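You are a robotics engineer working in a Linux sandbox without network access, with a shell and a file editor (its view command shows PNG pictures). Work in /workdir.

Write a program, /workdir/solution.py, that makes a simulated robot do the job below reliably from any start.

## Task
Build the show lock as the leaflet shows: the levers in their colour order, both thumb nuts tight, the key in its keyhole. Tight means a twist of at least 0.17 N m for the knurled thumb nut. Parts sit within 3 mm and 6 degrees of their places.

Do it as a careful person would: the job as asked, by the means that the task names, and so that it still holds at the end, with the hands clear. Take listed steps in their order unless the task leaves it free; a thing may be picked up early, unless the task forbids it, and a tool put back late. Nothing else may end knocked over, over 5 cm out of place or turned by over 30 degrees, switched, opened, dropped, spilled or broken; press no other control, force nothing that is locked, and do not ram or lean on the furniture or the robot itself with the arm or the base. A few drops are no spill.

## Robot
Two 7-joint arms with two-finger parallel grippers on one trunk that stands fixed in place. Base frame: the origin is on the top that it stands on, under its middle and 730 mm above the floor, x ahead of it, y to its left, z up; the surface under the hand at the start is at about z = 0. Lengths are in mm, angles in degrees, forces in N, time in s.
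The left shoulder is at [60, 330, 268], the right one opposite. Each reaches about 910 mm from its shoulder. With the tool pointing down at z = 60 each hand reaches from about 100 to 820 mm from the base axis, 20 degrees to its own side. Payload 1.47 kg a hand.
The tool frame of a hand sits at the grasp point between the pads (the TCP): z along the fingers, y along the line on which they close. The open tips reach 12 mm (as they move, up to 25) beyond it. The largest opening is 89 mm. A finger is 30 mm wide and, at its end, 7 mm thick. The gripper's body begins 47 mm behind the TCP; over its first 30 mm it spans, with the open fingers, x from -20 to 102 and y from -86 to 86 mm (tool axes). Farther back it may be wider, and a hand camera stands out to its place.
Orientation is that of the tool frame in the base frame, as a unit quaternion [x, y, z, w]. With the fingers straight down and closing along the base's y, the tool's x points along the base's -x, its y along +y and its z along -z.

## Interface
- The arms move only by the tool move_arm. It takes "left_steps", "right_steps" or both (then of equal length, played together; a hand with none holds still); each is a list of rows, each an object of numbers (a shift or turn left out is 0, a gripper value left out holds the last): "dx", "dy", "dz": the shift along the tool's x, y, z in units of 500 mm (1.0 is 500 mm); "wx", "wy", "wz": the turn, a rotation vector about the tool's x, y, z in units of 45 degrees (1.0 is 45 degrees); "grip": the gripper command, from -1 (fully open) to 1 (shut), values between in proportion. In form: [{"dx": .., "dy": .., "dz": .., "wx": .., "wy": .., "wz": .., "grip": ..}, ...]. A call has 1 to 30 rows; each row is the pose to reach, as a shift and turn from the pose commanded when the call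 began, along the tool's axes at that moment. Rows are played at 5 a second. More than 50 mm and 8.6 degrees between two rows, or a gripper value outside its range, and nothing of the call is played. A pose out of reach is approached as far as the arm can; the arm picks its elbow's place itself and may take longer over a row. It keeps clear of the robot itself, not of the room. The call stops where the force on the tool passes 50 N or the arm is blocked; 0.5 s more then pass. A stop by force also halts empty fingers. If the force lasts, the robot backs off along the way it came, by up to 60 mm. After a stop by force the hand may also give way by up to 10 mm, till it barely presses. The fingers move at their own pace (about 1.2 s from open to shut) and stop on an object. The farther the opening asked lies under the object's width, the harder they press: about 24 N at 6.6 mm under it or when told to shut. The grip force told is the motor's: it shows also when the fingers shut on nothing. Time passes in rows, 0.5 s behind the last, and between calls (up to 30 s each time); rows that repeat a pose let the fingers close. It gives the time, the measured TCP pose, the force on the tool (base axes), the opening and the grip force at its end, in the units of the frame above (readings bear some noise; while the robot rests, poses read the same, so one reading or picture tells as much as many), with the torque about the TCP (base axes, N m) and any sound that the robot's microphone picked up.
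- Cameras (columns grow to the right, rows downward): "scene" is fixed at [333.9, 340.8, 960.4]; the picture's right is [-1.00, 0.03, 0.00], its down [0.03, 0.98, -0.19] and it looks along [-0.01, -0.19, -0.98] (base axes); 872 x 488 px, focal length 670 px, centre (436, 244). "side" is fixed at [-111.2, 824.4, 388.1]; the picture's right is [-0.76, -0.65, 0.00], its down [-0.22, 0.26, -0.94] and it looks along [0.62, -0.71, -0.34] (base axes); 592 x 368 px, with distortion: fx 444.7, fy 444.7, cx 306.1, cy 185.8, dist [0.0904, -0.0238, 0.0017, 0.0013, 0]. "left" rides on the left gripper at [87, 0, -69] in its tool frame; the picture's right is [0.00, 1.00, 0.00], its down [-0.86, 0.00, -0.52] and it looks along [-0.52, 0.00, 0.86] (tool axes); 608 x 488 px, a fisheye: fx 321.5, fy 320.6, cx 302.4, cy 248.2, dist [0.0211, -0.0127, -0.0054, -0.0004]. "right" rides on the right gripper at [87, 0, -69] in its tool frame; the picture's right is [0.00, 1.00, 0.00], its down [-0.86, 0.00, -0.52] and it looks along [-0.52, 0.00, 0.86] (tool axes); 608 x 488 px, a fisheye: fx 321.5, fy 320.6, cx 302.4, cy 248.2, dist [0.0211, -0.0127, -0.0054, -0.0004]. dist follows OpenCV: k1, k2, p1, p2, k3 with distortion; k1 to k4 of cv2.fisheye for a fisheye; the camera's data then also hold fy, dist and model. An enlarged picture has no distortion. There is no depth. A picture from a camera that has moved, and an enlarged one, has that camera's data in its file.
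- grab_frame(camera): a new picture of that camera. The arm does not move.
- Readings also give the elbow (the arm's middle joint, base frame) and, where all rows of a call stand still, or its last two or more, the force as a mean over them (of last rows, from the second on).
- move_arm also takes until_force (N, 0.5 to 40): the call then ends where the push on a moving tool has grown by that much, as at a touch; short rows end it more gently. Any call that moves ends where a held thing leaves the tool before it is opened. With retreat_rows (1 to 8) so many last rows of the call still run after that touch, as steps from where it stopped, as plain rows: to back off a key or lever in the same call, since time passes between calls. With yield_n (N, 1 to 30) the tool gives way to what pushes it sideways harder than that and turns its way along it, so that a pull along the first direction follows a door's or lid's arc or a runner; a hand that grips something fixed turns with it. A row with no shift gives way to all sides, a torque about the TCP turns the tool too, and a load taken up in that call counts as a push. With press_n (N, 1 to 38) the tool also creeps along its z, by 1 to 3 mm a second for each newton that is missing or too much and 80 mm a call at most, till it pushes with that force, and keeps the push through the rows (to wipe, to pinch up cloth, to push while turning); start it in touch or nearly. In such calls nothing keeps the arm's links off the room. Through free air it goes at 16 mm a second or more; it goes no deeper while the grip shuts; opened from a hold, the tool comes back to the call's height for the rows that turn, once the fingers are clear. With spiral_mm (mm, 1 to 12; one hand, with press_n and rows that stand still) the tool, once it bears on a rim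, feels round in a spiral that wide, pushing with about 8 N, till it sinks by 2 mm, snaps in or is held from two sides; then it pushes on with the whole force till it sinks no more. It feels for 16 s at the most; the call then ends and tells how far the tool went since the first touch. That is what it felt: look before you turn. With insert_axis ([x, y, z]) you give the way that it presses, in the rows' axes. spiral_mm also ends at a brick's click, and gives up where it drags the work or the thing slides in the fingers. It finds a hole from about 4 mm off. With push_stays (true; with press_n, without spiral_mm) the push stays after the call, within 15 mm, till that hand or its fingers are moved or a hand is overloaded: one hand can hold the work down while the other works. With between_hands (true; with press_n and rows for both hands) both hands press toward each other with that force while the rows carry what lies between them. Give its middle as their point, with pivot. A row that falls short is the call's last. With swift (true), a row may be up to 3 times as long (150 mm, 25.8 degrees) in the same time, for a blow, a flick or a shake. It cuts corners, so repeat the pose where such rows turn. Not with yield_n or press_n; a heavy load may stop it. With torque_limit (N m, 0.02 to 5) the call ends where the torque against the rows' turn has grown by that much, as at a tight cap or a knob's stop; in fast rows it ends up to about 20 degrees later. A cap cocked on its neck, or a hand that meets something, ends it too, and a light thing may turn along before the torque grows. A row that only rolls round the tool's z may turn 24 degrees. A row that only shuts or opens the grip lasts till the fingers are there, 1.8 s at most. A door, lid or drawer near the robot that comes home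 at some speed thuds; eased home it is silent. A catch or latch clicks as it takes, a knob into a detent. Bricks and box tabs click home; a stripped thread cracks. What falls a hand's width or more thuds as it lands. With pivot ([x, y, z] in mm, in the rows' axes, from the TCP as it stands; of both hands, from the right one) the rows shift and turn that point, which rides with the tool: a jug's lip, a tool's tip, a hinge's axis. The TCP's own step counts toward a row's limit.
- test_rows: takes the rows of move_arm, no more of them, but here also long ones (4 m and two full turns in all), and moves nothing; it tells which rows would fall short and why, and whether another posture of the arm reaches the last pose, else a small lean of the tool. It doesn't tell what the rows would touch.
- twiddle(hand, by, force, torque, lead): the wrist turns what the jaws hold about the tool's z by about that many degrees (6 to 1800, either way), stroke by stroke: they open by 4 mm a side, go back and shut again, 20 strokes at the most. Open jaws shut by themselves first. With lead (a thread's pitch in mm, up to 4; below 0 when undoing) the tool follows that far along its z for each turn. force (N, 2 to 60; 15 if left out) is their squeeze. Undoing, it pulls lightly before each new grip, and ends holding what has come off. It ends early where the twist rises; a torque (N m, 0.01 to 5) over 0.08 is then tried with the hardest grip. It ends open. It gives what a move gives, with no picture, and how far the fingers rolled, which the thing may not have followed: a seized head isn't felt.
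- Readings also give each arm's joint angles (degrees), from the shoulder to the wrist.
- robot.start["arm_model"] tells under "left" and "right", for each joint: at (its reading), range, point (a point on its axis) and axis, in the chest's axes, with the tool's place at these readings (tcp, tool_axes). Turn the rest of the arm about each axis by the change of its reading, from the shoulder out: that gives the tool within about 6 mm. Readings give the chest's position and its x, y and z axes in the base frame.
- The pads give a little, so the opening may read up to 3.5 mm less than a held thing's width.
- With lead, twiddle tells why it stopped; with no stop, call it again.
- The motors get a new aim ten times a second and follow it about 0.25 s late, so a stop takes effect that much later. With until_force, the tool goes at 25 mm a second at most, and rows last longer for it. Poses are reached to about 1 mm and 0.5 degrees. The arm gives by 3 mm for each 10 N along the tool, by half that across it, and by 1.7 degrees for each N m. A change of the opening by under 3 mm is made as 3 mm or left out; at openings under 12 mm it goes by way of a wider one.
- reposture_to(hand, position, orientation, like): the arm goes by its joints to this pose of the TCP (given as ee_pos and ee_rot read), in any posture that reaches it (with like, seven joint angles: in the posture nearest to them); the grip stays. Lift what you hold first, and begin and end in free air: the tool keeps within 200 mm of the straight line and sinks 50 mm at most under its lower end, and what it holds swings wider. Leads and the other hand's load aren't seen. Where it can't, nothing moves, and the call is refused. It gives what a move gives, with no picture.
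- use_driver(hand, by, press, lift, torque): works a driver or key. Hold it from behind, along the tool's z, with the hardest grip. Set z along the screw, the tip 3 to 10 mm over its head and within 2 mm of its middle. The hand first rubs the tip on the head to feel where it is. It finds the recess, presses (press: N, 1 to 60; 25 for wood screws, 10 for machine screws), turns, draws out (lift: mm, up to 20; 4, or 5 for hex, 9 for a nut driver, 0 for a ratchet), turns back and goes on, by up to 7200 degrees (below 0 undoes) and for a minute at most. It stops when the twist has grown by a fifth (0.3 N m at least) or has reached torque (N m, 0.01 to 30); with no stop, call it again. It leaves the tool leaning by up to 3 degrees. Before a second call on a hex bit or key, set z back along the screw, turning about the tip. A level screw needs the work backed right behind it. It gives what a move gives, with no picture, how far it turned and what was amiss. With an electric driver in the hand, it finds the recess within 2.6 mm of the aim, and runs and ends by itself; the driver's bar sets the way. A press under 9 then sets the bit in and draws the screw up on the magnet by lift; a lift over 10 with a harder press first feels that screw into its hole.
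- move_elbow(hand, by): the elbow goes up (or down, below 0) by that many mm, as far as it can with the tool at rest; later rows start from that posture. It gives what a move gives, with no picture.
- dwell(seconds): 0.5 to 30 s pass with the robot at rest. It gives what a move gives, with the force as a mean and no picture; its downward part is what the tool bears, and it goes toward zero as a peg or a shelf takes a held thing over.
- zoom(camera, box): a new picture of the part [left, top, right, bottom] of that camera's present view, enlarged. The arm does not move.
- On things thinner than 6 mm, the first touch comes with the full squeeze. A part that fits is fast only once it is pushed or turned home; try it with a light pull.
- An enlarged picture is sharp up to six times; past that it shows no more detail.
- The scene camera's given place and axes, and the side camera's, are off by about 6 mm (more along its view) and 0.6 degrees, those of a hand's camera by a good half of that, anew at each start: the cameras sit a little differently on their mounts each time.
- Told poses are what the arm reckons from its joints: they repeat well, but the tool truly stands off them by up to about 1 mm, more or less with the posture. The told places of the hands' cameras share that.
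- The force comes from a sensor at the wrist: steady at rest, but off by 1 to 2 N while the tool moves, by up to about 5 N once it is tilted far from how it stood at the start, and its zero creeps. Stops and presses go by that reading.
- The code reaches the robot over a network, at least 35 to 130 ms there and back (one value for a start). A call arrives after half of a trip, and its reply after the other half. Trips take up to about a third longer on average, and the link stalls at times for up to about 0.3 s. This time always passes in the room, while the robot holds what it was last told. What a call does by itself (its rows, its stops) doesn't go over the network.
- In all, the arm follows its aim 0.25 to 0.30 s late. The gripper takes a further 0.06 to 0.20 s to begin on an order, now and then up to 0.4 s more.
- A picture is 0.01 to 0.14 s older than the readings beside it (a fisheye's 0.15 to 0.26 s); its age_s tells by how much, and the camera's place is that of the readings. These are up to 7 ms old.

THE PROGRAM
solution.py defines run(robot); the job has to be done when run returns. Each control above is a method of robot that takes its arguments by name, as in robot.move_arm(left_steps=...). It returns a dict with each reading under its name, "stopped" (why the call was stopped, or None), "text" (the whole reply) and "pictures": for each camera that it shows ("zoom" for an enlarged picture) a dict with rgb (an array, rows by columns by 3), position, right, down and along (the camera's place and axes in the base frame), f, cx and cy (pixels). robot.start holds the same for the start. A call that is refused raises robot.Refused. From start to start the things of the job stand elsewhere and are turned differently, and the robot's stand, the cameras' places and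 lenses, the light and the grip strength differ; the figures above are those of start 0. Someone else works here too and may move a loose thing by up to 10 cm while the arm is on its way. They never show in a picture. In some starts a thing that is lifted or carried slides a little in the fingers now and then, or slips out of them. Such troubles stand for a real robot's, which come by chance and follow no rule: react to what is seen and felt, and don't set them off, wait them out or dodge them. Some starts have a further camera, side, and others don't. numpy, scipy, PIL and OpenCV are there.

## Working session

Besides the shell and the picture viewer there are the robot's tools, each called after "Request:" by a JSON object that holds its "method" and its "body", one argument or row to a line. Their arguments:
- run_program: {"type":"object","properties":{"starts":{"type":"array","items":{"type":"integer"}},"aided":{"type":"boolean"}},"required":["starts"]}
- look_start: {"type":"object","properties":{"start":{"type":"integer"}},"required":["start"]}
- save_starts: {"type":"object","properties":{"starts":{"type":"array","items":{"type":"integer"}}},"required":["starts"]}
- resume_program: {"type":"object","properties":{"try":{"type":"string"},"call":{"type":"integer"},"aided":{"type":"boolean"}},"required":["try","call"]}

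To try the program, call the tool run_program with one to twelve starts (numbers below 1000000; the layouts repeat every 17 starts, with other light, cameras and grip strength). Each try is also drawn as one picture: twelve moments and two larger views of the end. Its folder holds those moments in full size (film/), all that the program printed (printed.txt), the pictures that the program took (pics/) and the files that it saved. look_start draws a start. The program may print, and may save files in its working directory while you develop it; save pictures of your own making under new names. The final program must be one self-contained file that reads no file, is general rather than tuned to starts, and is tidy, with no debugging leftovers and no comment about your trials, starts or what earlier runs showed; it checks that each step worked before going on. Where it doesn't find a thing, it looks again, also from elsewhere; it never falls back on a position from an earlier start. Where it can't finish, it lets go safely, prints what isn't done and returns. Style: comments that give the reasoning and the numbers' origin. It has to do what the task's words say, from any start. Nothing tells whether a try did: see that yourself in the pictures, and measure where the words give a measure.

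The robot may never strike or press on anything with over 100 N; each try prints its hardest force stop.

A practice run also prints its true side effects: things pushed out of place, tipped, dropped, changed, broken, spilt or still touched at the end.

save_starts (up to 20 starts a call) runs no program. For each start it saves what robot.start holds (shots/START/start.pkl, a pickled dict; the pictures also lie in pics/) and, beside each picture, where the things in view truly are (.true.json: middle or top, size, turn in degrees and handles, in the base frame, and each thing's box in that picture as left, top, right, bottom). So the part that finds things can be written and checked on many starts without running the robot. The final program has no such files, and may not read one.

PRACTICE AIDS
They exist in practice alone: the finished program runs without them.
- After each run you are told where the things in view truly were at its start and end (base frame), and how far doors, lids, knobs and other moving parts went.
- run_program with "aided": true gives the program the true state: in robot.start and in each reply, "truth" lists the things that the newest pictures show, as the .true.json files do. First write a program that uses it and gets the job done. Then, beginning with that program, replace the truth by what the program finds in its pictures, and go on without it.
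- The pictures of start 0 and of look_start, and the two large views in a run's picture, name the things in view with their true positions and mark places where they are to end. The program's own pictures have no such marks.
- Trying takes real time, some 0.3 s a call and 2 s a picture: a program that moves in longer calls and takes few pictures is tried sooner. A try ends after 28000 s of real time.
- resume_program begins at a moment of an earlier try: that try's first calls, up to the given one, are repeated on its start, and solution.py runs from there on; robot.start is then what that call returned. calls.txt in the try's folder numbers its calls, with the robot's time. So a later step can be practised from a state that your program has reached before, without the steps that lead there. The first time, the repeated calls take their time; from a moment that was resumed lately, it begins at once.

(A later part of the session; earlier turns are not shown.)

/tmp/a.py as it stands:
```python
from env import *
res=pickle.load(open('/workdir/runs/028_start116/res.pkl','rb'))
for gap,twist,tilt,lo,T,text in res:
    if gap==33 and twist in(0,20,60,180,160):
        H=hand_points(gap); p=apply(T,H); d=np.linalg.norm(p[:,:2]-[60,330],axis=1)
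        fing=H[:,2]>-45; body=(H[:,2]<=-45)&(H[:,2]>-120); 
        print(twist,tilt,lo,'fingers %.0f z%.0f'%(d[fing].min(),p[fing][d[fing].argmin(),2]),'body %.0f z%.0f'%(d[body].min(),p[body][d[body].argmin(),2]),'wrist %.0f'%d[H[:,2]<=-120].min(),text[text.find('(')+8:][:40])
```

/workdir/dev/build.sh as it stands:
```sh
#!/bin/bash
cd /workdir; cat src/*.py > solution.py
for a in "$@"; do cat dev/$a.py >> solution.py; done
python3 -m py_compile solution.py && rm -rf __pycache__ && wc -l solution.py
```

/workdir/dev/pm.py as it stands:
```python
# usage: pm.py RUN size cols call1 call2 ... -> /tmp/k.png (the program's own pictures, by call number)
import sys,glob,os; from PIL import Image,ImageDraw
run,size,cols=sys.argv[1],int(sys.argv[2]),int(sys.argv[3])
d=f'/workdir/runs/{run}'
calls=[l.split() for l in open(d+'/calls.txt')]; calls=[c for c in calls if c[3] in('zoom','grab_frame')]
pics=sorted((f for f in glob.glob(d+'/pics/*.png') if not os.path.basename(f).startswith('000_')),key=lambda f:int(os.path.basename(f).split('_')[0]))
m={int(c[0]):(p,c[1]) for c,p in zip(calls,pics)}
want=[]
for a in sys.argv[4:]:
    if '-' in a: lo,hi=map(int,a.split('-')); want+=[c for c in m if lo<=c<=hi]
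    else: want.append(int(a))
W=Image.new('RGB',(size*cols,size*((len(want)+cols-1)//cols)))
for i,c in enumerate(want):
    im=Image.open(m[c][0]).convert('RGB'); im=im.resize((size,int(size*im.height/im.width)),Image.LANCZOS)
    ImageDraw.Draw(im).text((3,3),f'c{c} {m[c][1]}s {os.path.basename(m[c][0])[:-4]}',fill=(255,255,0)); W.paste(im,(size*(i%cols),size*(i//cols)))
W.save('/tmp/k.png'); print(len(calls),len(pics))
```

View /tmp/k.png

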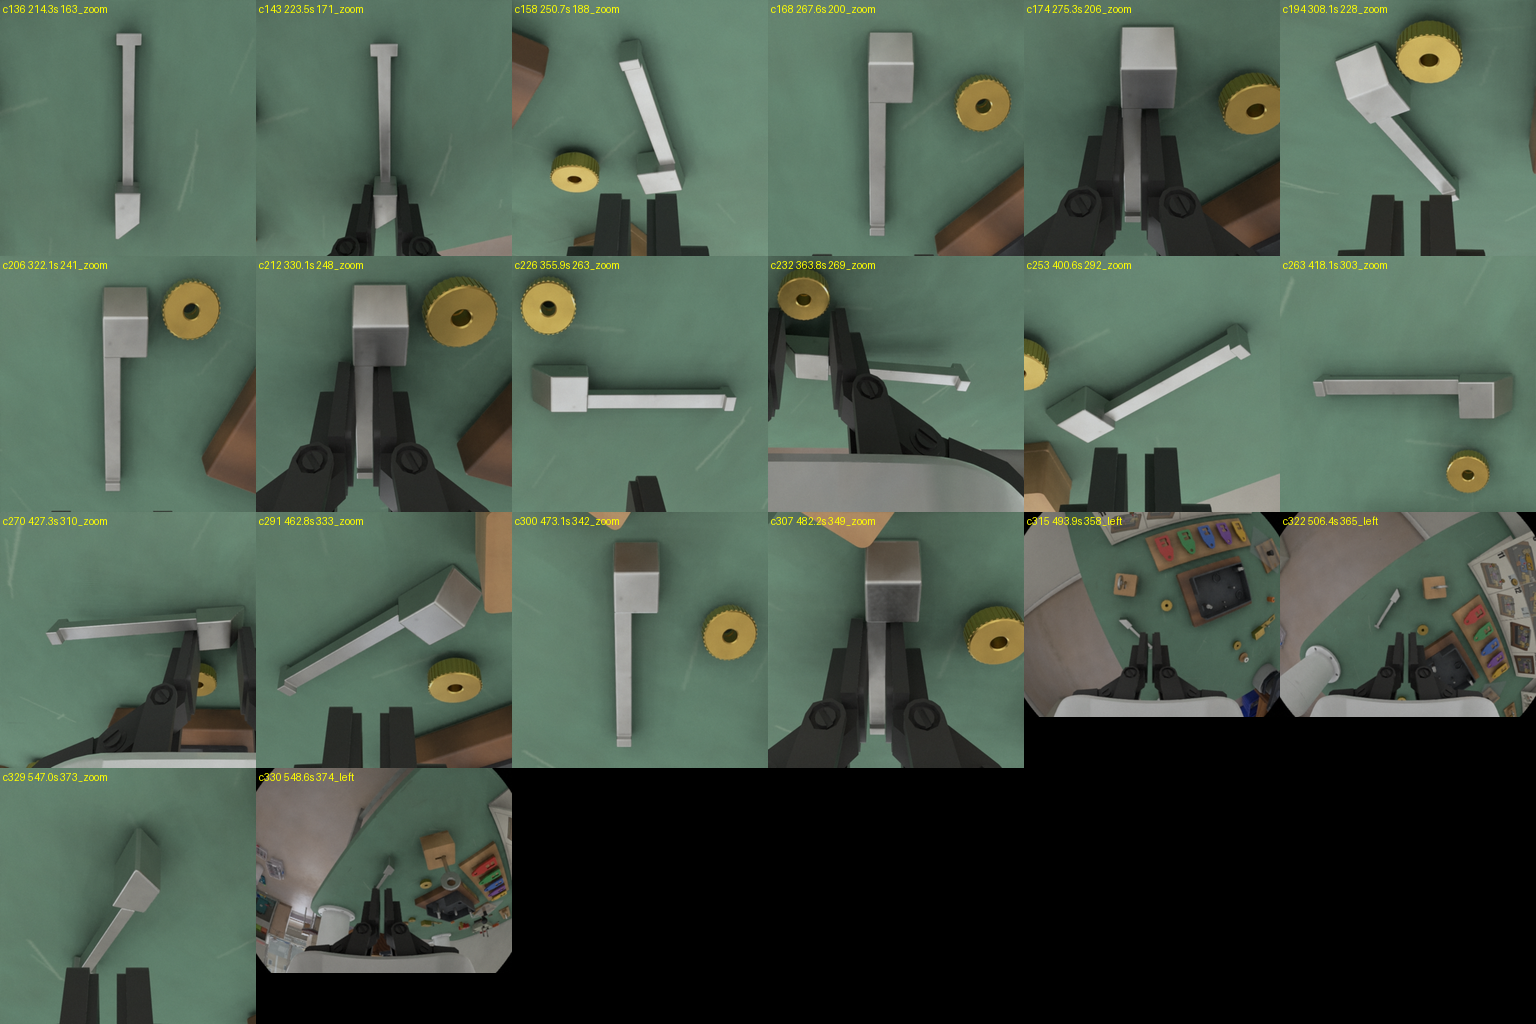

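```bash
cd /workdir && sed -n 400,520p runs/030_start147/calls.txt | grep -v test_rows | awk '{printf "%s:%s:%s ", $1,$2,substr($4,1,4)}' | fold -w 220; python3 dev/pm.py 030_start147 256 6 336 345 352 364 371 372 379 385-450
```

```text
400:669.3:move 401:672.8:move 402:673.8:dwel 403:673.9:zoom 405:677.9:move 406:679.0:dwel 407:679.1:grab 408:679.2:zoom 410:686.2:move 411:687.3:dwel 412:687.4:grab 413:687.6:zoom 414:689.8:zoom 416:723.5:move 417:724.6:
dwel 418:724.7:grab 419:724.8:zoom 420:726.9:zoom 421:729.0:zoom 423:762.6:move 424:763.7:dwel 425:763.8:zoom 427:768.9:move 428:770.0:dwel 429:770.1:zoom 431:776.2:move 432:777.3:dwel 433:777.4:zoom 435:784.6:move 436:7
85.6:dwel 437:785.7:grab 438:785.9:zoom 440:821.4:move 441:822.5:dwel 442:822.5:grab 443:822.9:zoom 444:825.1:zoom 445:827.4:zoom 446:829.7:zoom 448:863.6:move 449:865.7:repo 451:872.4:move 452:876.4:move 453:877.5:dwel 
454:877.6:grab 455:877.8:zoom 457:911.1:move 458:913.1:repo 460:919.8:move 461:921.8:move 462:922.9:dwel 463:923.0:grab 464:923.2:zoom 465:925.4:zoom 467:958.5:move 468:960.7:repo 470:966.8:move 471:967.9:dwel 472:967.9:
grab 473:968.1:zoom 474:970.5:zoom 475:972.7:zoom 477:1009.4:move 478:1015.8:move 479:1016.9:dwel 480:1017.0:grab 481:1017.2:zoom 482:1019.4:zoom 484:1052.7:move 485:1055.3:repo 487:1062.2:move 488:1065.6:move 489:1066.7
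:dwel 490:1066.8:grab 491:1067.0:zoom 492:1069.1:zoom 493:1071.4:zoom 495:1104.8:move 496:1107.0:repo 498:1112.5:move 499:1113.5:dwel 500:1113.6:grab 501:1113.8:zoom 503:1150.5:move 504:1157.1:move 505:1158.5:move 506:11
59.6:dwel 507:1159.7:grab 508:1159.9:zoom 509:1162.2:zoom 511:1195.9:move 512:1198.2:repo 514:1201.5:move 515:1202.6:dwel 516:1202.7:grab 517:1202.9:zoom 518:1205.1:zoom 520:1214.0:move 484 484
```

View /tmp/k.png

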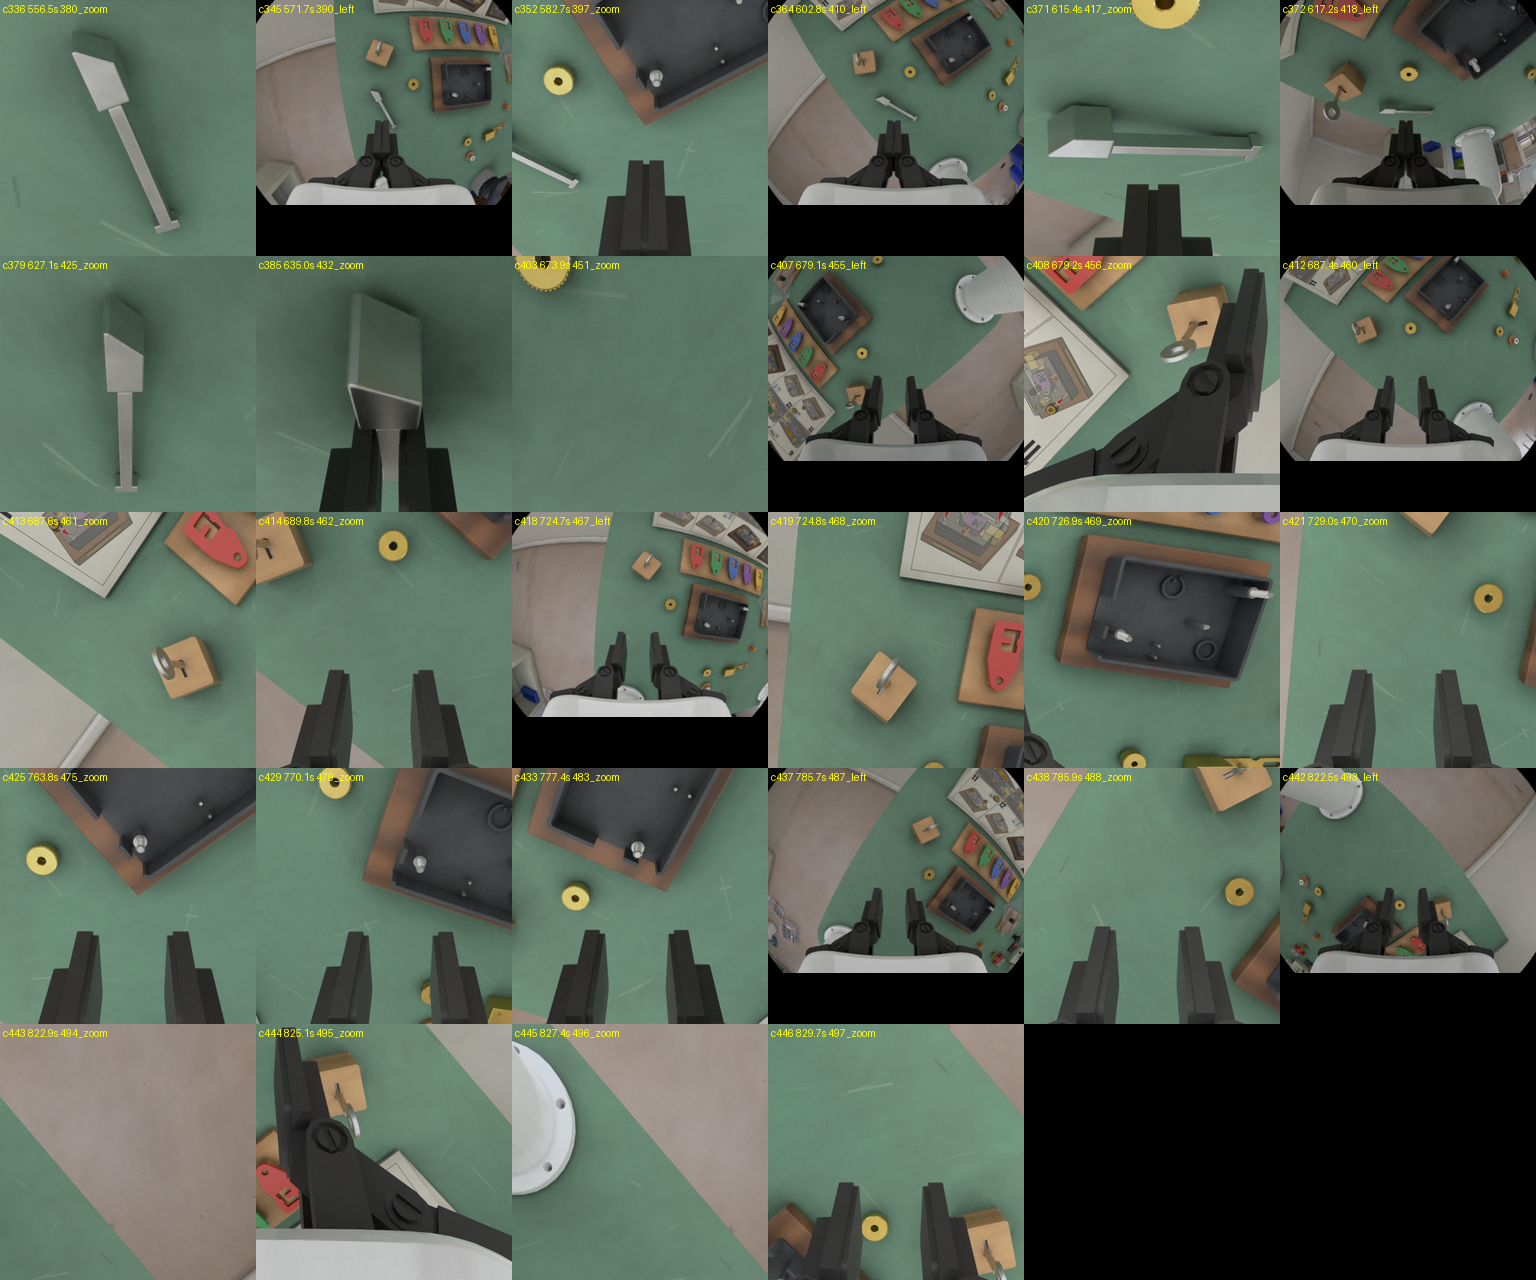

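```bash
cd /workdir && for f in runs/0{18,19,20,23,24,25,26,29}_start*/log.txt; do if grep -q "latch bar.*RELAY" $f; then echo "== $f"; grep -E "plan === latch|plan_drag === latch|free_place|PRINT|inspect >>> latch" $f | awk '/inspect >>> latch/{print; exit} {print}' | cut -c1-190 | head -14; fi; done | head -150
```

```text
== runs/018_start12/log.txt
[242s c253] plan === latch bar (184.8,377.5,-0.2 y-2.3 l0.2) left cost 7.2 gap 23.4 pick [ 16. 167.  29. -18.  -0. -15.  -0.] RELAY w13.4
[266s c267] free_place (160.1,100.0,0.1 y-89.9 l0.3)(160.0,100.0,0.0 y-89.9 l0.0)
[299s c280] plan === latch bar (160.0,100.0,0.0 y-89.9 l0.0) right cost 4.4 gap 23.4 pick [ 76. 400.  28.  15.   0.  -0.   0.] place [ 74. 489.  51. -79.]
[372s c320] inspect >>> latch bar [0.8 1.1] [ 0.8  0.2 -0.2  0.  -0.1 -1.1]
== runs/018_start6/log.txt
[195s c142] plan === latch bar (199.6,316.6,-0.2 y-11.8 l0.1) right cost 5.5 gap 37.9 pick [ 75. 649.  32.   4.   0.  30.  -0.] RELAY w27.9
[222s c157] free_place (280.0,0.0,0.0 y-120.0 l0.0)(280.0,-0.0,0.0 y-120.0 l0.0)
[245s c169] plan === latch bar (280.0,-0.0,0.0 y-120.0 l0.0) right cost 1.2 gap 23.4 pick [ 56. 354.  28.   4.  -0.  -0.   0.] place [ 55. 495.  52.  32.]
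[305s c209] inspect >>> latch bar [0.8 1.1] [ 0.8  0.2 -0.1  0.2 -0.2 -1. ]
== runs/018_start7/log.txt
[213s c138] PRINT Another attempt is needed: no arm can reach the place of the latch bar.
[242s c160] PRINT Another attempt is needed: no arm can reach the place of the latch bar.
[259s c176] plan === latch bar (203.7,417.0,-0.1 y-52.8 l0.1) left cost 4.1 gap 37.9 pick [ 19. 177.  34.  18.  -0. -15.  -0.] RELAY w27.9
[280s c188] free_place (320.0,380.0,0.0 y-90.0 l0.0)(320.0,380.0,0.0 y-90.0 l0.0)
[312s c209] PRINT Another attempt is needed: no arm can reach the place of the latch bar.
[338s c233] PRINT Another attempt is needed: no arm can reach the place of the latch bar.
[363s c257] PRINT Another attempt is needed: no arm can reach the place of the latch bar.
[388s c281] PRINT Another attempt is needed: no arm can reach the place of the latch bar.
[415s c305] PRINT Giving up: no arm can reach the place of the latch bar. Not done: latch bar, bolt, sleeve, follower, red lever, blue lever, gold lever, green lever, purple lever, collar, c
[420s c310] PRINT real 465 s, cpu 28
== runs/018_start9/log.txt
[179s c151] plan === latch bar (160.3,299.7,-0.1 y-115.3 l0.1) left cost 12.9 gap 37.9 pick [-36. 111.  36.  11.  -0. -25.  -0.] RELAY w27.9
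[202s c164] free_place (340.0,300.0,0.0 y-120.0 l0.0)(340.0,300.0,0.0 y-120.0 l0.0)
[216s c172] plan === latch bar (340.0,300.0,0.0 y-120.0 l0.0) left cost 1.9 gap 23.4 pick [-15. 267.  28.  75.  -0.  -0.   0.] place [-47. 376.  51. 137.]
[272s c208] inspect >>> latch bar [0.6 0.9] [ 0.5  0.3  0.2  0.1 -0.1 -0.9]
== runs/019_start34/log.txt
[206s c124] plan === latch bar (202.5,403.0,0.0 y-4.3 l0.2) right cost 6.1 gap 37.9 pick [ 76. 743.  35.  10.   0.  30.  -0.] RELAY w27.9
[235s c138] free_place (160.0,80.0,0.0 y-120.0 l0.0)(160.0,80.0,0.0 y-120.0 l0.0)
[255s c147] plan === latch bar (160.0,80.0,0.0 y-120.0 l0.0) right cost 1.7 gap 23.4 pick [ 78. 381.  28. -18.  -0.  -0.   0.] place [ 60. 611.  51. 137.]
[285s c161] PRINT DROP latch bar mid
[289s c164] PRINT Another attempt is needed: the part has slipped out of the fingers.
[380s c189] plan === latch bar (285.4,179.4,46.7 y-84.3 l90.3) right cost 32.4 gap 18.0 pick [ 67. 574.  74.  29.   0.  -0.  -0.] RELAY w8
[404s c203] free_place (190.2,20.0,10.8 y-90.3 l90.3)(190.2,20.0,6.5 y-90.3 l90.0)
[418s c211] plan === latch bar (190.2,20.0,6.5 y-90.3 l90.0) right cost 9.1 gap 37.9 pick [ 64. 349.  30. -64.  -0. -25.  -0.] RELAY w27.9
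[440s c223] free_place (157.1,81.7,2.3 y-120.6 l20.1)(160.0,80.0,0.0 y-120.6 l0.0)
[460s c232] plan === latch bar (160.0,80.0,0.0 y-120.6 l0.0) right cost 1.7 gap 23.4 pick [ 78. 381.  28. -19.  -0.  -0.  -0.] place [ 60. 611.  51. 137.]
[530s c269] inspect >>> latch bar [0.7 0.5] [ 0.6  0.4  0.2  0.1 -0.  -0.5]
== runs/019_start35/log.txt
[228s c137] plan === latch bar (234.0,413.8,0.1 y-0.2 l0.2) left cost 3.0 gap 23.4 pick [ 21. 231.  26. -21.   0.   0.   0.] RELAY w13.4
[249s c150] free_place (260.0,460.0,0.0 y120.0 l0.0)(260.0,460.0,0.0 y120.0 l0.0)
[269s c160] plan === latch bar (260.0,460.0,0.0 y120.0 l0.0) left cost 7.3 gap 23.4 pick [  43.  244.   33. -103.   -0.  -25.   -0.] place [-15. 137.  55.  -1.]
[333s c196] inspect >>> latch bar [0.4 0.8] [-0.2  0.4 -0.1 -0.1 -0.  -0.8]
== runs/019_start36/log.txt
[187s c118] plan === latch bar (172.3,408.9,0.1 y40.9 l0.2) left cost 6.9 gap 23.4 pick [ 36. 163.  29.   5.   0. -15.  -0.] RELAY w13.4
[205s c131] free_place (180.0,120.0,0.0 y-90.0 l0.0)(180.0,120.0,0.0 y-90.0 l0.0)
[229s c143] plan === latch bar (180.0,120.0,0.0 y-90.0 l0.0) left cost 3.6 gap 23.4 pick [-65. 280.  28. 155.  -0.   0.   0.] place [-40. 384.  52. 127.]
[289s c181] inspect >>> latch bar [0.6 0.8] [ 0.1  0.4  0.4  0.2  0.2 -0.8]
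== runs/019_start37/log.txt
[204s c124] plan === latch bar (328.4,395.1,-0.0 y69.3 l0.0) left cost 9.2 gap 23.4 pick [  20.  303.   28. -131.    0.    0.   -0.] place [ -32.  290.   51. -155.]
[228s c136] PRINT Another attempt is needed: the part has slipped out of the fingers.
[266s c161] plan === latch bar (264.0,414.6,6.5 y82.2 l90.0) left cost 11.0 gap 37.9 pick [ 27. 263.  26. -34.   0.  -0.  -0.] RELAY w27.9
[284s c172] PRINT Another attempt is needed: the part has slipped out of the fingers.
[329s c201] plan === latch bar (265.3,424.4,6.9 y78.5 l91.4) left cost 19.1 gap 37.9 pick [ 28. 269.  26. -39.   0.   0.  -0.] RELAY w27.9
[351s c215] free_place (280.1,263.6,2.6 y0.7 l21.4)(280.0,260.0,0.0 y0.7 l0.0)
[384s c228] plan === latch bar (280.0,260.0,0.0 y0.7 l0.0) right cost 4.9 gap 23.4 pick [ 66. 647.  28. 115.  -0.   0.  -0.] place [ 64. 562.  51. 108.]
[418s c244] PRINT DROP latch bar case
[422s c247] PRINT Another attempt is needed: the part has slipped out of the fingers.
[451s c267] plan === latch bar (271.1,173.7,29.2 y5.7 l90.6) right cost 34.4 gap 30.0 pick [ 64. 576.  47. -58.  -0.  -0.  -0.] RELAY w20
[476s c280] free_place (368.5,195.1,8.8 y60.1 l90.9)(368.5,195.1,6.5 y60.0 l90.0)
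[491s c288] plan === latch bar (368.5,195.1,6.5 y60.0 l90.0) right cost 9.5 gap 37.9 pick [ 62. 646.  32.  89.  -0. -15.  -0.] RELAY w27.9
[514s c301] free_place (300.0,235.1,3.3 y-0.5 l30.2)(300.0,240.0,0.0 y-0.6 l0.0)
[540s c313] plan === latch bar (300.0,240.0,0.0 y-0.6 l0.0) right cost 1.9 gap 23.4 pick [ 64. 636.  28. 116.  -0.  -0.   0.] place [ 64. 562.  51. 108.]
== runs/019_start39/log.txt
[203s c130] plan === latch bar (204.4,373.8,-0.0 y165.4 l0.1) left cost 11.9 gap 23.4 pick [ 27. 118.  33. -42.   0. -25.   0.] place [-41. 378.  56. 130.]
[225s c143] PRINT DROP latch bar lift
[229s c146] PRINT Another attempt is needed: the part has slipped out of the fingers.
[271s c171] plan === latch bar (254.7,419.4,7.0 y62.1 l91.2) left cost 11.0 gap 37.9 pick [ 25. 259.  26. -53.  -0.  -0.  -0.] RELAY w27.9
[291s c183] free_place (180.0,156.5,2.5 y-179.0 l20.9)(180.0,160.0,0.0 y-179.0 l0.0)
[311s c189] PRINT Another attempt is needed: the left arm was stopped: stopped in row 3 (left hand): the arm was blocked (arm near the robot's body); the commanded pose is now the measured o
[330s c199] plan === latch bar (180.0,160.0,0.0 y-179.0 l0.0) right cost 4.6 gap 23.4 pick [ 81. 495.  28. -80.   0.   0.   0.] place [ 55. 501.  51.  35.]
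[400s c239] inspect >>> latch bar [0.6 1.1] [ 0.4  0.1  0.4  0.2  0.3 -1. ]
== runs/019_start41/log.txt
[229s c148] PRINT Another attempt is needed: no arm can reach the place of the latch bar.
[246s c164] plan === latch bar (202.5,417.2,0.1 y-52.7 l0.1) left cost 4.1 gap 37.9 pick [ 19. 176.  35.  18.   0. -15.   0.] RELAY w27.9
[264s c176] free_place (320.0,380.0,0.0 y-90.0 l0.0)(320.0,380.0,0.0 y-90.0 l0.0)
[296s c197] PRINT Another attempt is needed: no arm can reach the place of the latch bar.
[320s c221] PRINT Another attempt is needed: no arm can reach the place of the latch bar.
[344s c245] PRINT Another attempt is needed: no arm can reach the place of the latch bar.
[367s c269] PRINT Another attempt is needed: no arm can reach the place of the latch bar.
[391s c293] PRINT Another attempt is needed: no arm can reach the place of the latch bar.
[416s c317] PRINT Giving up: no arm can reach the place of the latch bar. Not done: latch bar, bolt, sleeve, follower, red lever, blue lever, gold lever, green lever, purple lever, collar, c
[421s c322] PRINT real 567 s, cpu 30
== runs/019_start43/log.txt
[212s c122] plan === latch bar (160.3,300.6,-0.0 y-115.6 l0.1) right cost 6.5 gap 37.9 pick [  82.  603.   34. -107.   -0.  -15.   -0.] RELAY w27.9
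[237s c138] free_place (340.0,300.0,0.0 y-120.0 l0.0)(340.0,300.0,0.0 y-120.0 l0.0)
[251s c146] plan === latch bar (340.0,300.0,0.0 y-120.0 l0.0) right cost 1.2 gap 23.4 pick [ 66. 647.  28.  -6.  -0.  -0.   0.] place [ 56. 464.  51.  34.]
[313s c184] inspect >>> latch bar [0.4 1.2] [-0.   0.3  0.3  0.1  0.2 -1.1]
== runs/019_start46/log.txt
[200s c126] plan === latch bar (184.9,374.9,-0.1 y-2.1 l0.1) right cost 5.5 gap 37.9 pick [ 77. 709.  32.  11.  -0.  30.   0.] RELAY w27.9
[228s c139] free_place (400.0,180.0,0.0 y-90.0 l0.0)(400.0,180.0,0.0 y-90.0 l0.0)
[247s c148] plan === latch bar (400.0,180.0,0.0 y-90.0 l0.0) right cost 1.5 gap 23.4 pick [ 54. 578.  28.  36.  -0.   0.   0.] place [ 74. 488.  51. -79.]
[312s c186] inspect >>> latch bar [1.1 1.1] [-1.1  0.2  0.3  0.   0.1 -1.1]
== runs/019_start47/log.txt
[193s c138] plan === latch bar (327.0,315.2,0.2 y163.6 l0.1) right cost 5.4 gap 23.4 pick [ 71. 695.  29. -87.   0.   0.  -0.] place [ 76. 426.  51. -75.]
[219s c151] PRINT DROP latch bar mid
[223s c154] PRINT Another attempt is needed: the part has slipped out of the fingers.
[431s c227] plan === latch bar (275.3,123.1,50.9 y175.3 l167.2) left cost 18.0 gap 15.7 pick [-42. 307.  62.  31.  -9. -35.  -3.] RELAY w5.7
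[459s c244] free_place (400.0,268.8,45.9 y-90.5 l64.7)(400.0,260.0,0.0 y-90.3 l0.0)
[479s c255] plan === latch bar (400.0,260.0,0.0 y-90.3 l0.0) left cost 7.7 gap 23.4 pick [-18. 357.  33. 108.   0. -25.   0.] place [-67. 268.  55.  68.]
[518s c276] plan === latch bar (395.7,301.8,6.5 y-82.3 l90.0) left cost 11.0 gap 37.9 pick [ -12.  322.   26. -160.    0.   -0.   -0.] RELAY w27.9
[550s c293] free_place (361.7,322.8,2.4 y-29.7 l19.9)(360.0,320.0,0.0 y-29.6 l0.0)
[568s c302] plan === latch bar (360.0,320.0,0.0 y-29.6 l0.0) left cost 3.4 gap 23.4 pick [ -5. 339.  28. 156.  -0.   0.   0.] place [-68. 267.  51.  68.]
[643s c341] inspect >>> latch bar [0.5 1. ] [ 0.2  0.3  0.4  0.1  0.1 -1. ]
== runs/020_start51/log.txt
[184s c115] plan === latch bar (202.1,405.3,0.1 y-3.9 l0.3) left cost 11.3 gap 23.4 pick [ 21. 199.  28. 155.  -0.   0.   0.] place [ -23.  332.   51. -140.]
[207s c129] plan === latch bar (202.9,404.6,0.2 y-3.9 l0.2) right cost 6.0 gap 37.9 pick [ 76. 745.  35.  10.  -0.  30.   0.] RELAY w27.9
[240s c148] free_place (220.0,20.0,0.0 y-150.0 l0.0)(220.0,20.0,0.0 y-150.0 l0.0)
[261s c157] plan === latch bar (220.0,20.0,0.0 y-150.0 l0.0) right cost 1.8 gap 23.4 pick [ 70. 351.  28. -40.  -0.   0.  -0.] place [ 60. 611.  51. 137.]
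[325s c193] inspect >>> latch bar [0.7 1.1] [ 0.5  0.3  0.3  0.1  0.2 -1.1]
== runs/020_start52/log.txt
[275s c160] plan === latch bar (233.5,413.0,-0.1 y-0.3 l0.1) right cost 6.6 gap 37.9 pick [ 74. 767.  37.  16.  -0.  30.   0.] RELAY w27.9
[303s c173] free_place (240.0,180.0,0.0 y-90.0 l0.0)(240.0,180.0,0.0 y-90.0 l0.0)
[325s c184] plan === latch bar (240.0,180.0,0.0 y-90.0 l0.0) right cost 3.6 gap 23.4 pick [ 69. 500.  28.  21.  -0.   0.   0.] place [ 75. 643.  51. -89.]
[394s c223] inspect >>> latch bar [0.3 1.1] [-0.1  0.2  0.2 -0.   0.1 -1.1]
== runs/020_start53/log.txt
[199s c124] plan === latch bar (171.9,408.7,0.1 y40.7 l0.2) left cost 6.9 gap 23.4 pick [ 36. 163.  29.   5.  -0. -15.  -0.] RELAY w13.4
[217s c136] PRINT Another attempt is needed: the part has slipped out of the fingers.
[251s c159] plan === latch bar (175.0,418.4,0.7 y49.1 l2.8) left cost 11.1 gap 23.4 pick [  41.  187.   30. -171.    3.   -0.    0.] place [-40. 385.  51. 127.]
[322s c196] inspect >>> latch bar [0.5 1. ] [ 0.3  0.2  0.3  0.1  0.1 -1. ]
== runs/020_start58/log.txt
[272s c173] plan === latch bar (203.3,415.6,0.2 y-52.5 l0.1) left cost 4.1 gap 37.9 pick [ 19. 176.  35.  19.   0. -15.   0.] RELAY w27.9
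[292s c186] free_place (320.0,360.0,0.0 y-90.0 l0.0)(320.0,360.0,0.0 y-90.0 l0.0)
[310s c196] plan === latch bar (320.0,360.0,0.0 y-90.0 l0.0) left cost 7.4 gap 23.4 pick [ -2. 260.  33.  92.  -0. -25.  -0.] place [-57. 157.  55. -24.]
[376s c233] inspect >>> latch bar [0.6 0.7] [ 0.1  0.6 -0.2  0.   0.6 -0.3]
== runs/020_start63/log.txt
[194s c124] plan === latch bar (184.3,376.7,0.0 y-2.3 l0.2) right cost 5.5 gap 37.9 pick [ 77. 710.  33.  11.  -0.  30.   0.] RELAY w27.9
[224s c141] free_place (400.0,180.0,0.0 y-90.0 l0.0)(400.0,180.0,0.0 y-90.0 l0.0)
[243s c150] plan === latch bar (400.0,180.0,0.0 y-90.0 l0.0) right cost 1.5 gap 23.4 pick [ 54. 578.  28.  36.  -0.   0.   0.] place [ 74. 488.  51. -79.]
[312s c192] inspect >>> latch bar [0.4 1. ] [-0.3  0.3  0.2  0.   0.1 -1. ]
== runs/020_start64/log.txt
[197s c135] plan === latch bar (327.2,314.9,0.0 y163.6 l0.0) right cost 5.4 gap 23.4 pick [ 71. 695.  28. -87.   0.   0.  -0.] place [ 76. 426.  51. -75.]
[218s c147] PRINT Another attempt is needed: the part has slipped out of the fingers.
[293s c177] plan === latch bar (313.2,264.3,0.0 y-158.4 l0.0) left cost 4.7 gap 15.7 pick [-12. 282.  26.  33.  -0.   0.  -0.] RELAY w5.7
[314s c189] free_place (340.0,280.0,0.0 y180.0 l0.0)(340.0,280.0,0.0 y180.0 l0.0)
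[327s c197] plan === latch bar (340.0,280.0,0.0 y180.0 l0.0) left cost 1.4 gap 23.4 pick [-12. 242.  28.  12.  -0.   0.   0.] place [-68. 267.  51.  68.]
[381s c232] inspect >>> latch bar [0.6 0.6] [-0.4  0.4  0.3 -0.   0.1 -0.6]
== runs/023_start69/log.txt
[264s c162] plan === latch bar (232.6,413.0,0.0 y-0.2 l0.2) right cost 6.6 gap 37.9 pick [ 74. 767.  38.  16.  -0.  30.   0.] RELAY w27.9
[297s c179] free_place (240.0,160.0,0.0 y-90.0 l0.0)(240.0,160.0,0.0 y-90.0 l0.0)
[318s c190] plan === latch bar (240.0,160.0,0.0 y-90.0 l0.0) right cost 3.7 gap 23.4 pick [ 68. 482.  28.  22.  -0.   0.   0.] place [ 75. 642.  51. -90.]
[336s c200] PRINT Another attempt is needed: the right arm has fallen short of its goal.
[360s c214] plan === latch bar (241.1,159.4,-0.1 y-89.9 l0.1) left cost 14.6 gap 23.4 pick [-49. 278.  33. 139.  -0. -25.  -0.] place [-13. 171.  55.  -1.]
[427s c248] plan === latch bar (250.3,82.5,0.0 y-87.5 l0.0) right cost 7.3 gap 23.4 pick [ 63. 417.  28.  30.   0.   0.  -0.] place [ 75. 643.  51. -90.]
[494s c287] inspect >>> latch bar [0.5 1.1] [-0.3  0.3  0.2 -0.   0.1 -1.1]
== runs/023_start70/log.txt
[203s c123] plan === latch bar (170.3,408.6,0.2 y40.9 l0.2) left cost 7.0 gap 23.4 pick [ 36. 161.  29.   5.  -0. -15.   0.] RELAY w13.4
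[220s c135] free_place (180.0,120.0,0.0 y-90.0 l0.0)(180.0,120.0,0.0 y-90.0 l0.0)
[244s c147] plan === latch bar (180.0,120.0,0.0 y-90.0 l0.0) left cost 3.6 gap 23.4 pick [-65. 280.  28. 155.  -0.   0.   0.] place [-40. 384.  51. 127.]
[267s c160] PRINT Another attempt is needed: the part has slipped out of the fingers.
```

```bash
cd /workdir && cat > solution.py <<'EOF'
import numpy as np
def run(robot):
    s=robot.start
    print({k:s[k] for k in s if k.startswith('left_')})
    for cam in ('left','scene'):
        r=robot.grab_frame(camera=cam)
        print([ (t.get('name'),t) for t in r.get('truth',[]) if 'latch' in str(t)][:1])
EOF
```

```text
(no output)
```

Request:
{"method": "resume_program", "body": {
  "try": "030_start147",
  "call": 393,
  "aided": true
}}

```text
start 147: the program ran to its end; ended at 659 s after 2 calls; force stops 0; side effects: ll latch is still touched; picture: runs/031_start147/film.png
truly, at the start (base frame, mm): show lock case middle [355.0, 130.0, 31.0], turned 90.0 degrees; lock bolt middle [203.0, -6.0, 10.0], turned 99.0 degrees; red lock lever middle [478.0, 215.0, 20.0], turned 0.0 degrees; blue lock lever middle [478.0, 111.0, 20.0], turned 0.0 degrees; gold lock lever middle [478.0, 7.0, 20.0], turned 0.0 degrees; green lock lever middle [478.0, 163.0, 20.0], turned 0.0 degrees; purple lock lever middle [478.0, 59.0, 20.0], turned 0.0 degrees; pivot collar middle [139.0, 90.0, 21.0], turned -122.0 degrees; latch bar middle [293.0, 307.0, 10.0], turned 69.0 degrees; handle follower middle [265.0, -165.0, 16.0], turned 115.0 degrees; keyway sleeve middle [274.0, -42.0, 12.0], turned -8.0 degrees; clear lock cover middle [413.0, -75.0, 30.0], turned 50.0 degrees; show lock key middle [437.0, 320.0,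 45.0], turned -119.0 degrees; knurled thumb nut middle [194.0, 110.0, 7.0], turned -60.0 degrees; knurled thumb nut middle [362.0, 257.0, 7.0], turned -20.0 degrees; key block middle [435.0, 321.0, 15.0], turned -119.0 degrees
truly, at the end (base frame, mm): show lock case middle [355.0, 130.0, 31.0], turned 90.0 degrees; lock bolt middle [203.0, -6.0, 10.0], turned 99.0 degrees; red lock lever middle [478.0, 215.0, 20.0], turned 0.0 degrees; blue lock lever middle [478.0, 111.0, 20.0], turned 0.0 degrees; gold lock lever middle [478.0, 7.0, 20.0], turned 0.0 degrees; green lock lever middle [478.0, 163.0, 20.0], turned 0.0 degrees; purple lock lever middle [478.0, 59.0, 20.0], turned 0.0 degrees; pivot collar middle [139.0, 90.0, 21.0], turned -122.0 degrees; latch bar middle [322.0, 406.0, 114.0], turned 94.0 degrees; handle follower middle [265.0, -165.0, 16.0], turned 115.0 degrees; keyway sleeve middle [274.0, -42.0, 12.0], turned -8.0 degrees; clear lock cover middle [413.0, -75.0, 30.0], turned 50.0 degrees; show lock key middle [437.0, 320.0, 45.0], turned -119.0 degrees; knurled thumb nut middle [194.0, 110.0, 7.0], turned -60.0 degrees; knurled thumb nut middle [362.0, 257.0, 7.0], turned -20.0 degrees; key block middle [435.0, 321.0, 15.0], turned -119.0 degrees
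{'left_ee_pos': [320.9, 409.0, 117.0], 'left_ee_rot': [-0.579, 0.58, -0.405, -0.406], 'left_wrist_force': [-1.0, 0.3, -1.3], 'left_torque': [-0.14, -0.09, 0.15], 'left_finger_gap': 10.9, 'left_grip_force': 0.1, 'left_joint angles': [51.2, -73.4, -102.8, 136.1, -14.5, 78.8, -108.1], 'left_elbow': [-78.0, 584.0, 341.0]}
[('latch bar', {'name': 'latch bar', 'centre': [322.0, 406.0, 114.0], 'size': [102.0, 14.0, 20.0], 'yaw': 94.0, 'tilt': 47, 'foot_top_z': [70.0, 158.0]})]
[('latch bar', {'name': 'latch bar', 'centre': [322.0, 406.0, 114.0], 'size': [102.0, 14.0, 20.0], 'yaw': 94.0, 'tilt': 47, 'foot_top_z': [70.0, 158.0]})]
```

```bash
cd /workdir && dev/build.sh; sed -n 380,880p runs/030_start136/calls.txt | grep -v test_rows | awk '{printf "%s:%d:%s ", $1,$2,substr($4,1,2)}' | fold -w 220
```

```text
2336 solution.py
381:603:mo 382:604:dw 383:604:zo 385:613:mo 386:614:mo 387:615:dw 388:615:zo 389:617:gr 390:617:zo 392:623:mo 393:627:re 396:630:mo 397:631:re 399:632:mo 400:636:re 403:637:mo 404:643:mo 405:644:dw 406:644:zo 408:647:mo 
409:648:mo 410:650:mo 411:653:mo 413:657:mo 414:658:dw 415:658:gr 417:662:mo 418:663:dw 419:663:gr 420:664:zo 422:670:mo 423:671:dw 424:671:zo 425:672:gr 426:672:zo 428:679:mo 429:682:re 431:686:dw 432:687:mo 434:694:mo 
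435:695:mo 436:696:dw 437:697:gr 440:704:mo 441:705:dw 442:705:gr 444:711:mo 445:712:dw 446:712:gr 447:712:zo 451:719:mo 452:720:dw 453:720:zo 454:721:gr 455:722:zo 457:725:dw 458:728:mo 460:731:mo 461:732:dw 462:732:gr 
464:740:mo 465:741:dw 466:741:gr 468:743:mo 469:744:dw 470:745:gr 473:751:mo 474:752:dw 475:752:gr 477:759:mo 478:761:mo 479:763:dw 480:763:gr 483:767:mo 484:768:dw 485:768:gr 487:775:mo 488:778:mo 489:779:re 491:780:mo 
492:783:re 494:790:mo 495:791:dw 496:791:gr 497:791:zo 499:795:mo 500:796:dw 501:796:zo 502:798:gr 503:798:zo 505:804:mo 506:808:re 510:811:mo 511:817:mo 512:821:mo 513:822:dw 514:822:zo 516:824:mo 517:827:mo 518:830:mo 
519:833:mo 522:836:mo 523:837:dw 524:837:gr 526:842:mo 527:844:dw 528:844:gr 530:846:mo 531:848:dw 532:848:gr 534:851:mo 535:852:dw 536:852:gr 537:852:zo 542:859:mo 543:860:dw 544:860:zo 545:862:gr 546:862:zo 550:864:mo 
551:867:mo 552:868:dw 553:868:zo 555:870:mo 556:873:mo 557:876:mo 558:879:mo 561:882:mo 562:883:dw 563:883:gr 565:888:mo 566:889:dw 567:890:gr 569:893:mo 570:894:dw 571:894:gr 573:898:mo 574:899:dw 575:899:gr 580:905:mo 
581:906:dw 582:906:gr 584:912:mo 585:915:mo 586:916:re 588:917:mo 589:920:re 591:927:mo 592:930:mo 593:931:dw 594:931:gr 595:931:zo 597:936:mo 598:937:dw 599:937:zo 601:944:mo 602:945:dw 603:945:zo 604:947:gr 605:947:zo 
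608:949:mo 609:955:mo 610:956:dw 611:956:zo 613:958:mo 614:961:mo 615:963:mo 616:964:dw 617:967:mo 618:970:mo 620:975:mo 621:976:re 624:977:mo 625:982:mo 626:983:dw 627:983:zo 629:985:mo 630:988:mo 631:990:mo 632:992:dw 
633:994:mo 634:998:mo 636:1003:mo 637:1003:re 640:1005:mo 641:1009:mo 642:1010:dw 643:1010:zo 645:1014:mo 646:1015:dw 647:1015:gr 648:1015:zo 650:1021:mo 651:1022:dw 652:1022:zo 653:1023:gr 654:1023:zo 655:1023:gr 657:10
30:mo 658:1035:mo 659:1039:re 663:1040:mo 664:1047:mo 665:1051:mo 666:1052:dw 667:1052:zo 669:1054:mo 670:1057:mo 671:1059:mo 672:1062:mo 675:1066:mo 676:1067:dw 677:1067:gr 679:1073:mo 680:1074:dw 681:1074:gr 683:1076:m
o 684:1077:dw 685:1077:gr 686:1077:zo 688:1082:mo 689:1083:dw 690:1083:zo 691:1084:gr 692:1084:zo 695:1092:mo 696:1096:mo 697:1097:re 699:1099:mo 700:1102:re 703:1104:mo 704:1111:mo 705:1112:dw 706:1112:zo 708:1114:mo 70
9:1117:mo 710:1119:mo 711:1122:mo 713:1126:mo 714:1127:dw 715:1127:gr 717:1132:mo 718:1133:dw 719:1133:gr 721:1140:mo 722:1141:mo 723:1142:dw 724:1142:gr 726:1146:mo 727:1147:dw 728:1147:gr 729:1147:zo 731:1171:mo 732:11
72:dw 733:1172:zo 734:1174:gr 735:1174:zo 738:1176:mo 739:1182:mo 740:1183:mo 741:1184:dw 742:1185:zo 744:1187:mo 745:1189:mo 746:1191:mo 747:1192:dw 748:1195:mo 749:1198:mo 751:1203:mo 752:1204:re 755:1206:mo 756:1210:m
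o 757:1211:dw 758:1211:zo 760:1213:mo 761:1216:mo 762:1218:mo 763:1219:dw 764:1221:mo 765:1225:mo 767:1230:mo 768:1231:re 771:1232:mo 772:1237:mo 773:1238:dw 774:1238:zo 776:1240:mo 777:1242:mo 778:1244:mo 779:1246:dw 78
0:1248:mo 781:1251:mo 783:1257:mo 784:1258:re 787:1260:mo 788:1263:mo 789:1264:dw 790:1264:zo 792:1266:mo 793:1269:mo 794:1275:mo 795:1278:mo 796:1281:mo 798:1285:mo 799:1286:dw 800:1286:gr 801:1287:zo 803:1290:mo 804:12
91:dw 805:1292:zo 806:1293:gr 808:1300:mo 809:1304:mo 810:1307:re 813:1309:mo 814:1310:re 816:1311:mo 817:1315:re 819:1316:mo 820:1323:mo 821:1327:mo 822:1328:dw 823:1328:zo 825:1330:mo 826:1333:mo 827:1334:dw 828:1338:m
o 830:1345:mo 831:1349:mo 832:1352:re 835:1353:mo 836:1354:re 838:1356:mo 839:1359:re 841:1360:mo 842:1367:mo 843:1371:mo 844:1372:dw 845:1372:zo 847:1374:mo 848:1377:mo 849:1379:mo 850:1380:dw 851:1382:mo 852:1386:mo 85
4:1393:mo 855:1397:mo 856:1400:re 859:1402:mo 860:1403:re 862:1404:mo 863:1407:re 865:1409:mo 866:1415:mo 867:1419:mo 868:1421:dw 869:1421:zo 871:1423:mo 872:1425:mo 873:1427:mo 874:1429:dw 875:1431:mo 876:1434:mo 878:14
41:mo 879:1445:mo 880:1449:re 
```

```bash
cd /workdir && python3 dev/pm.py 030_start136 256 6 355-383 388 406 424 453 501 514 544 553 603 611 627 643 652 667 690 706 733 742 790 805 823 869; sed -n 350,380p runs/030_start136/calls.txt | grep -v test_rows | awk '{printf "%s:%d:%s ", $1,$2,substr($4,1,2)}'
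```

```text
176 176
350:549:mo 351:557:mo 352:558:mo 353:559:dw 354:559:zo 356:561:mo 357:564:mo 358:565:mo 359:567:mo 360:568:mo 361:569:mo 362:571:mo 363:572:dw 364:573:mo 365:577:mo 367:582:mo 368:584:re 371:586:mo 372:592:mo 373:593:dw 374:593:zo 376:596:mo 377:597:dw 378:597:gr 379:597:zo 
```

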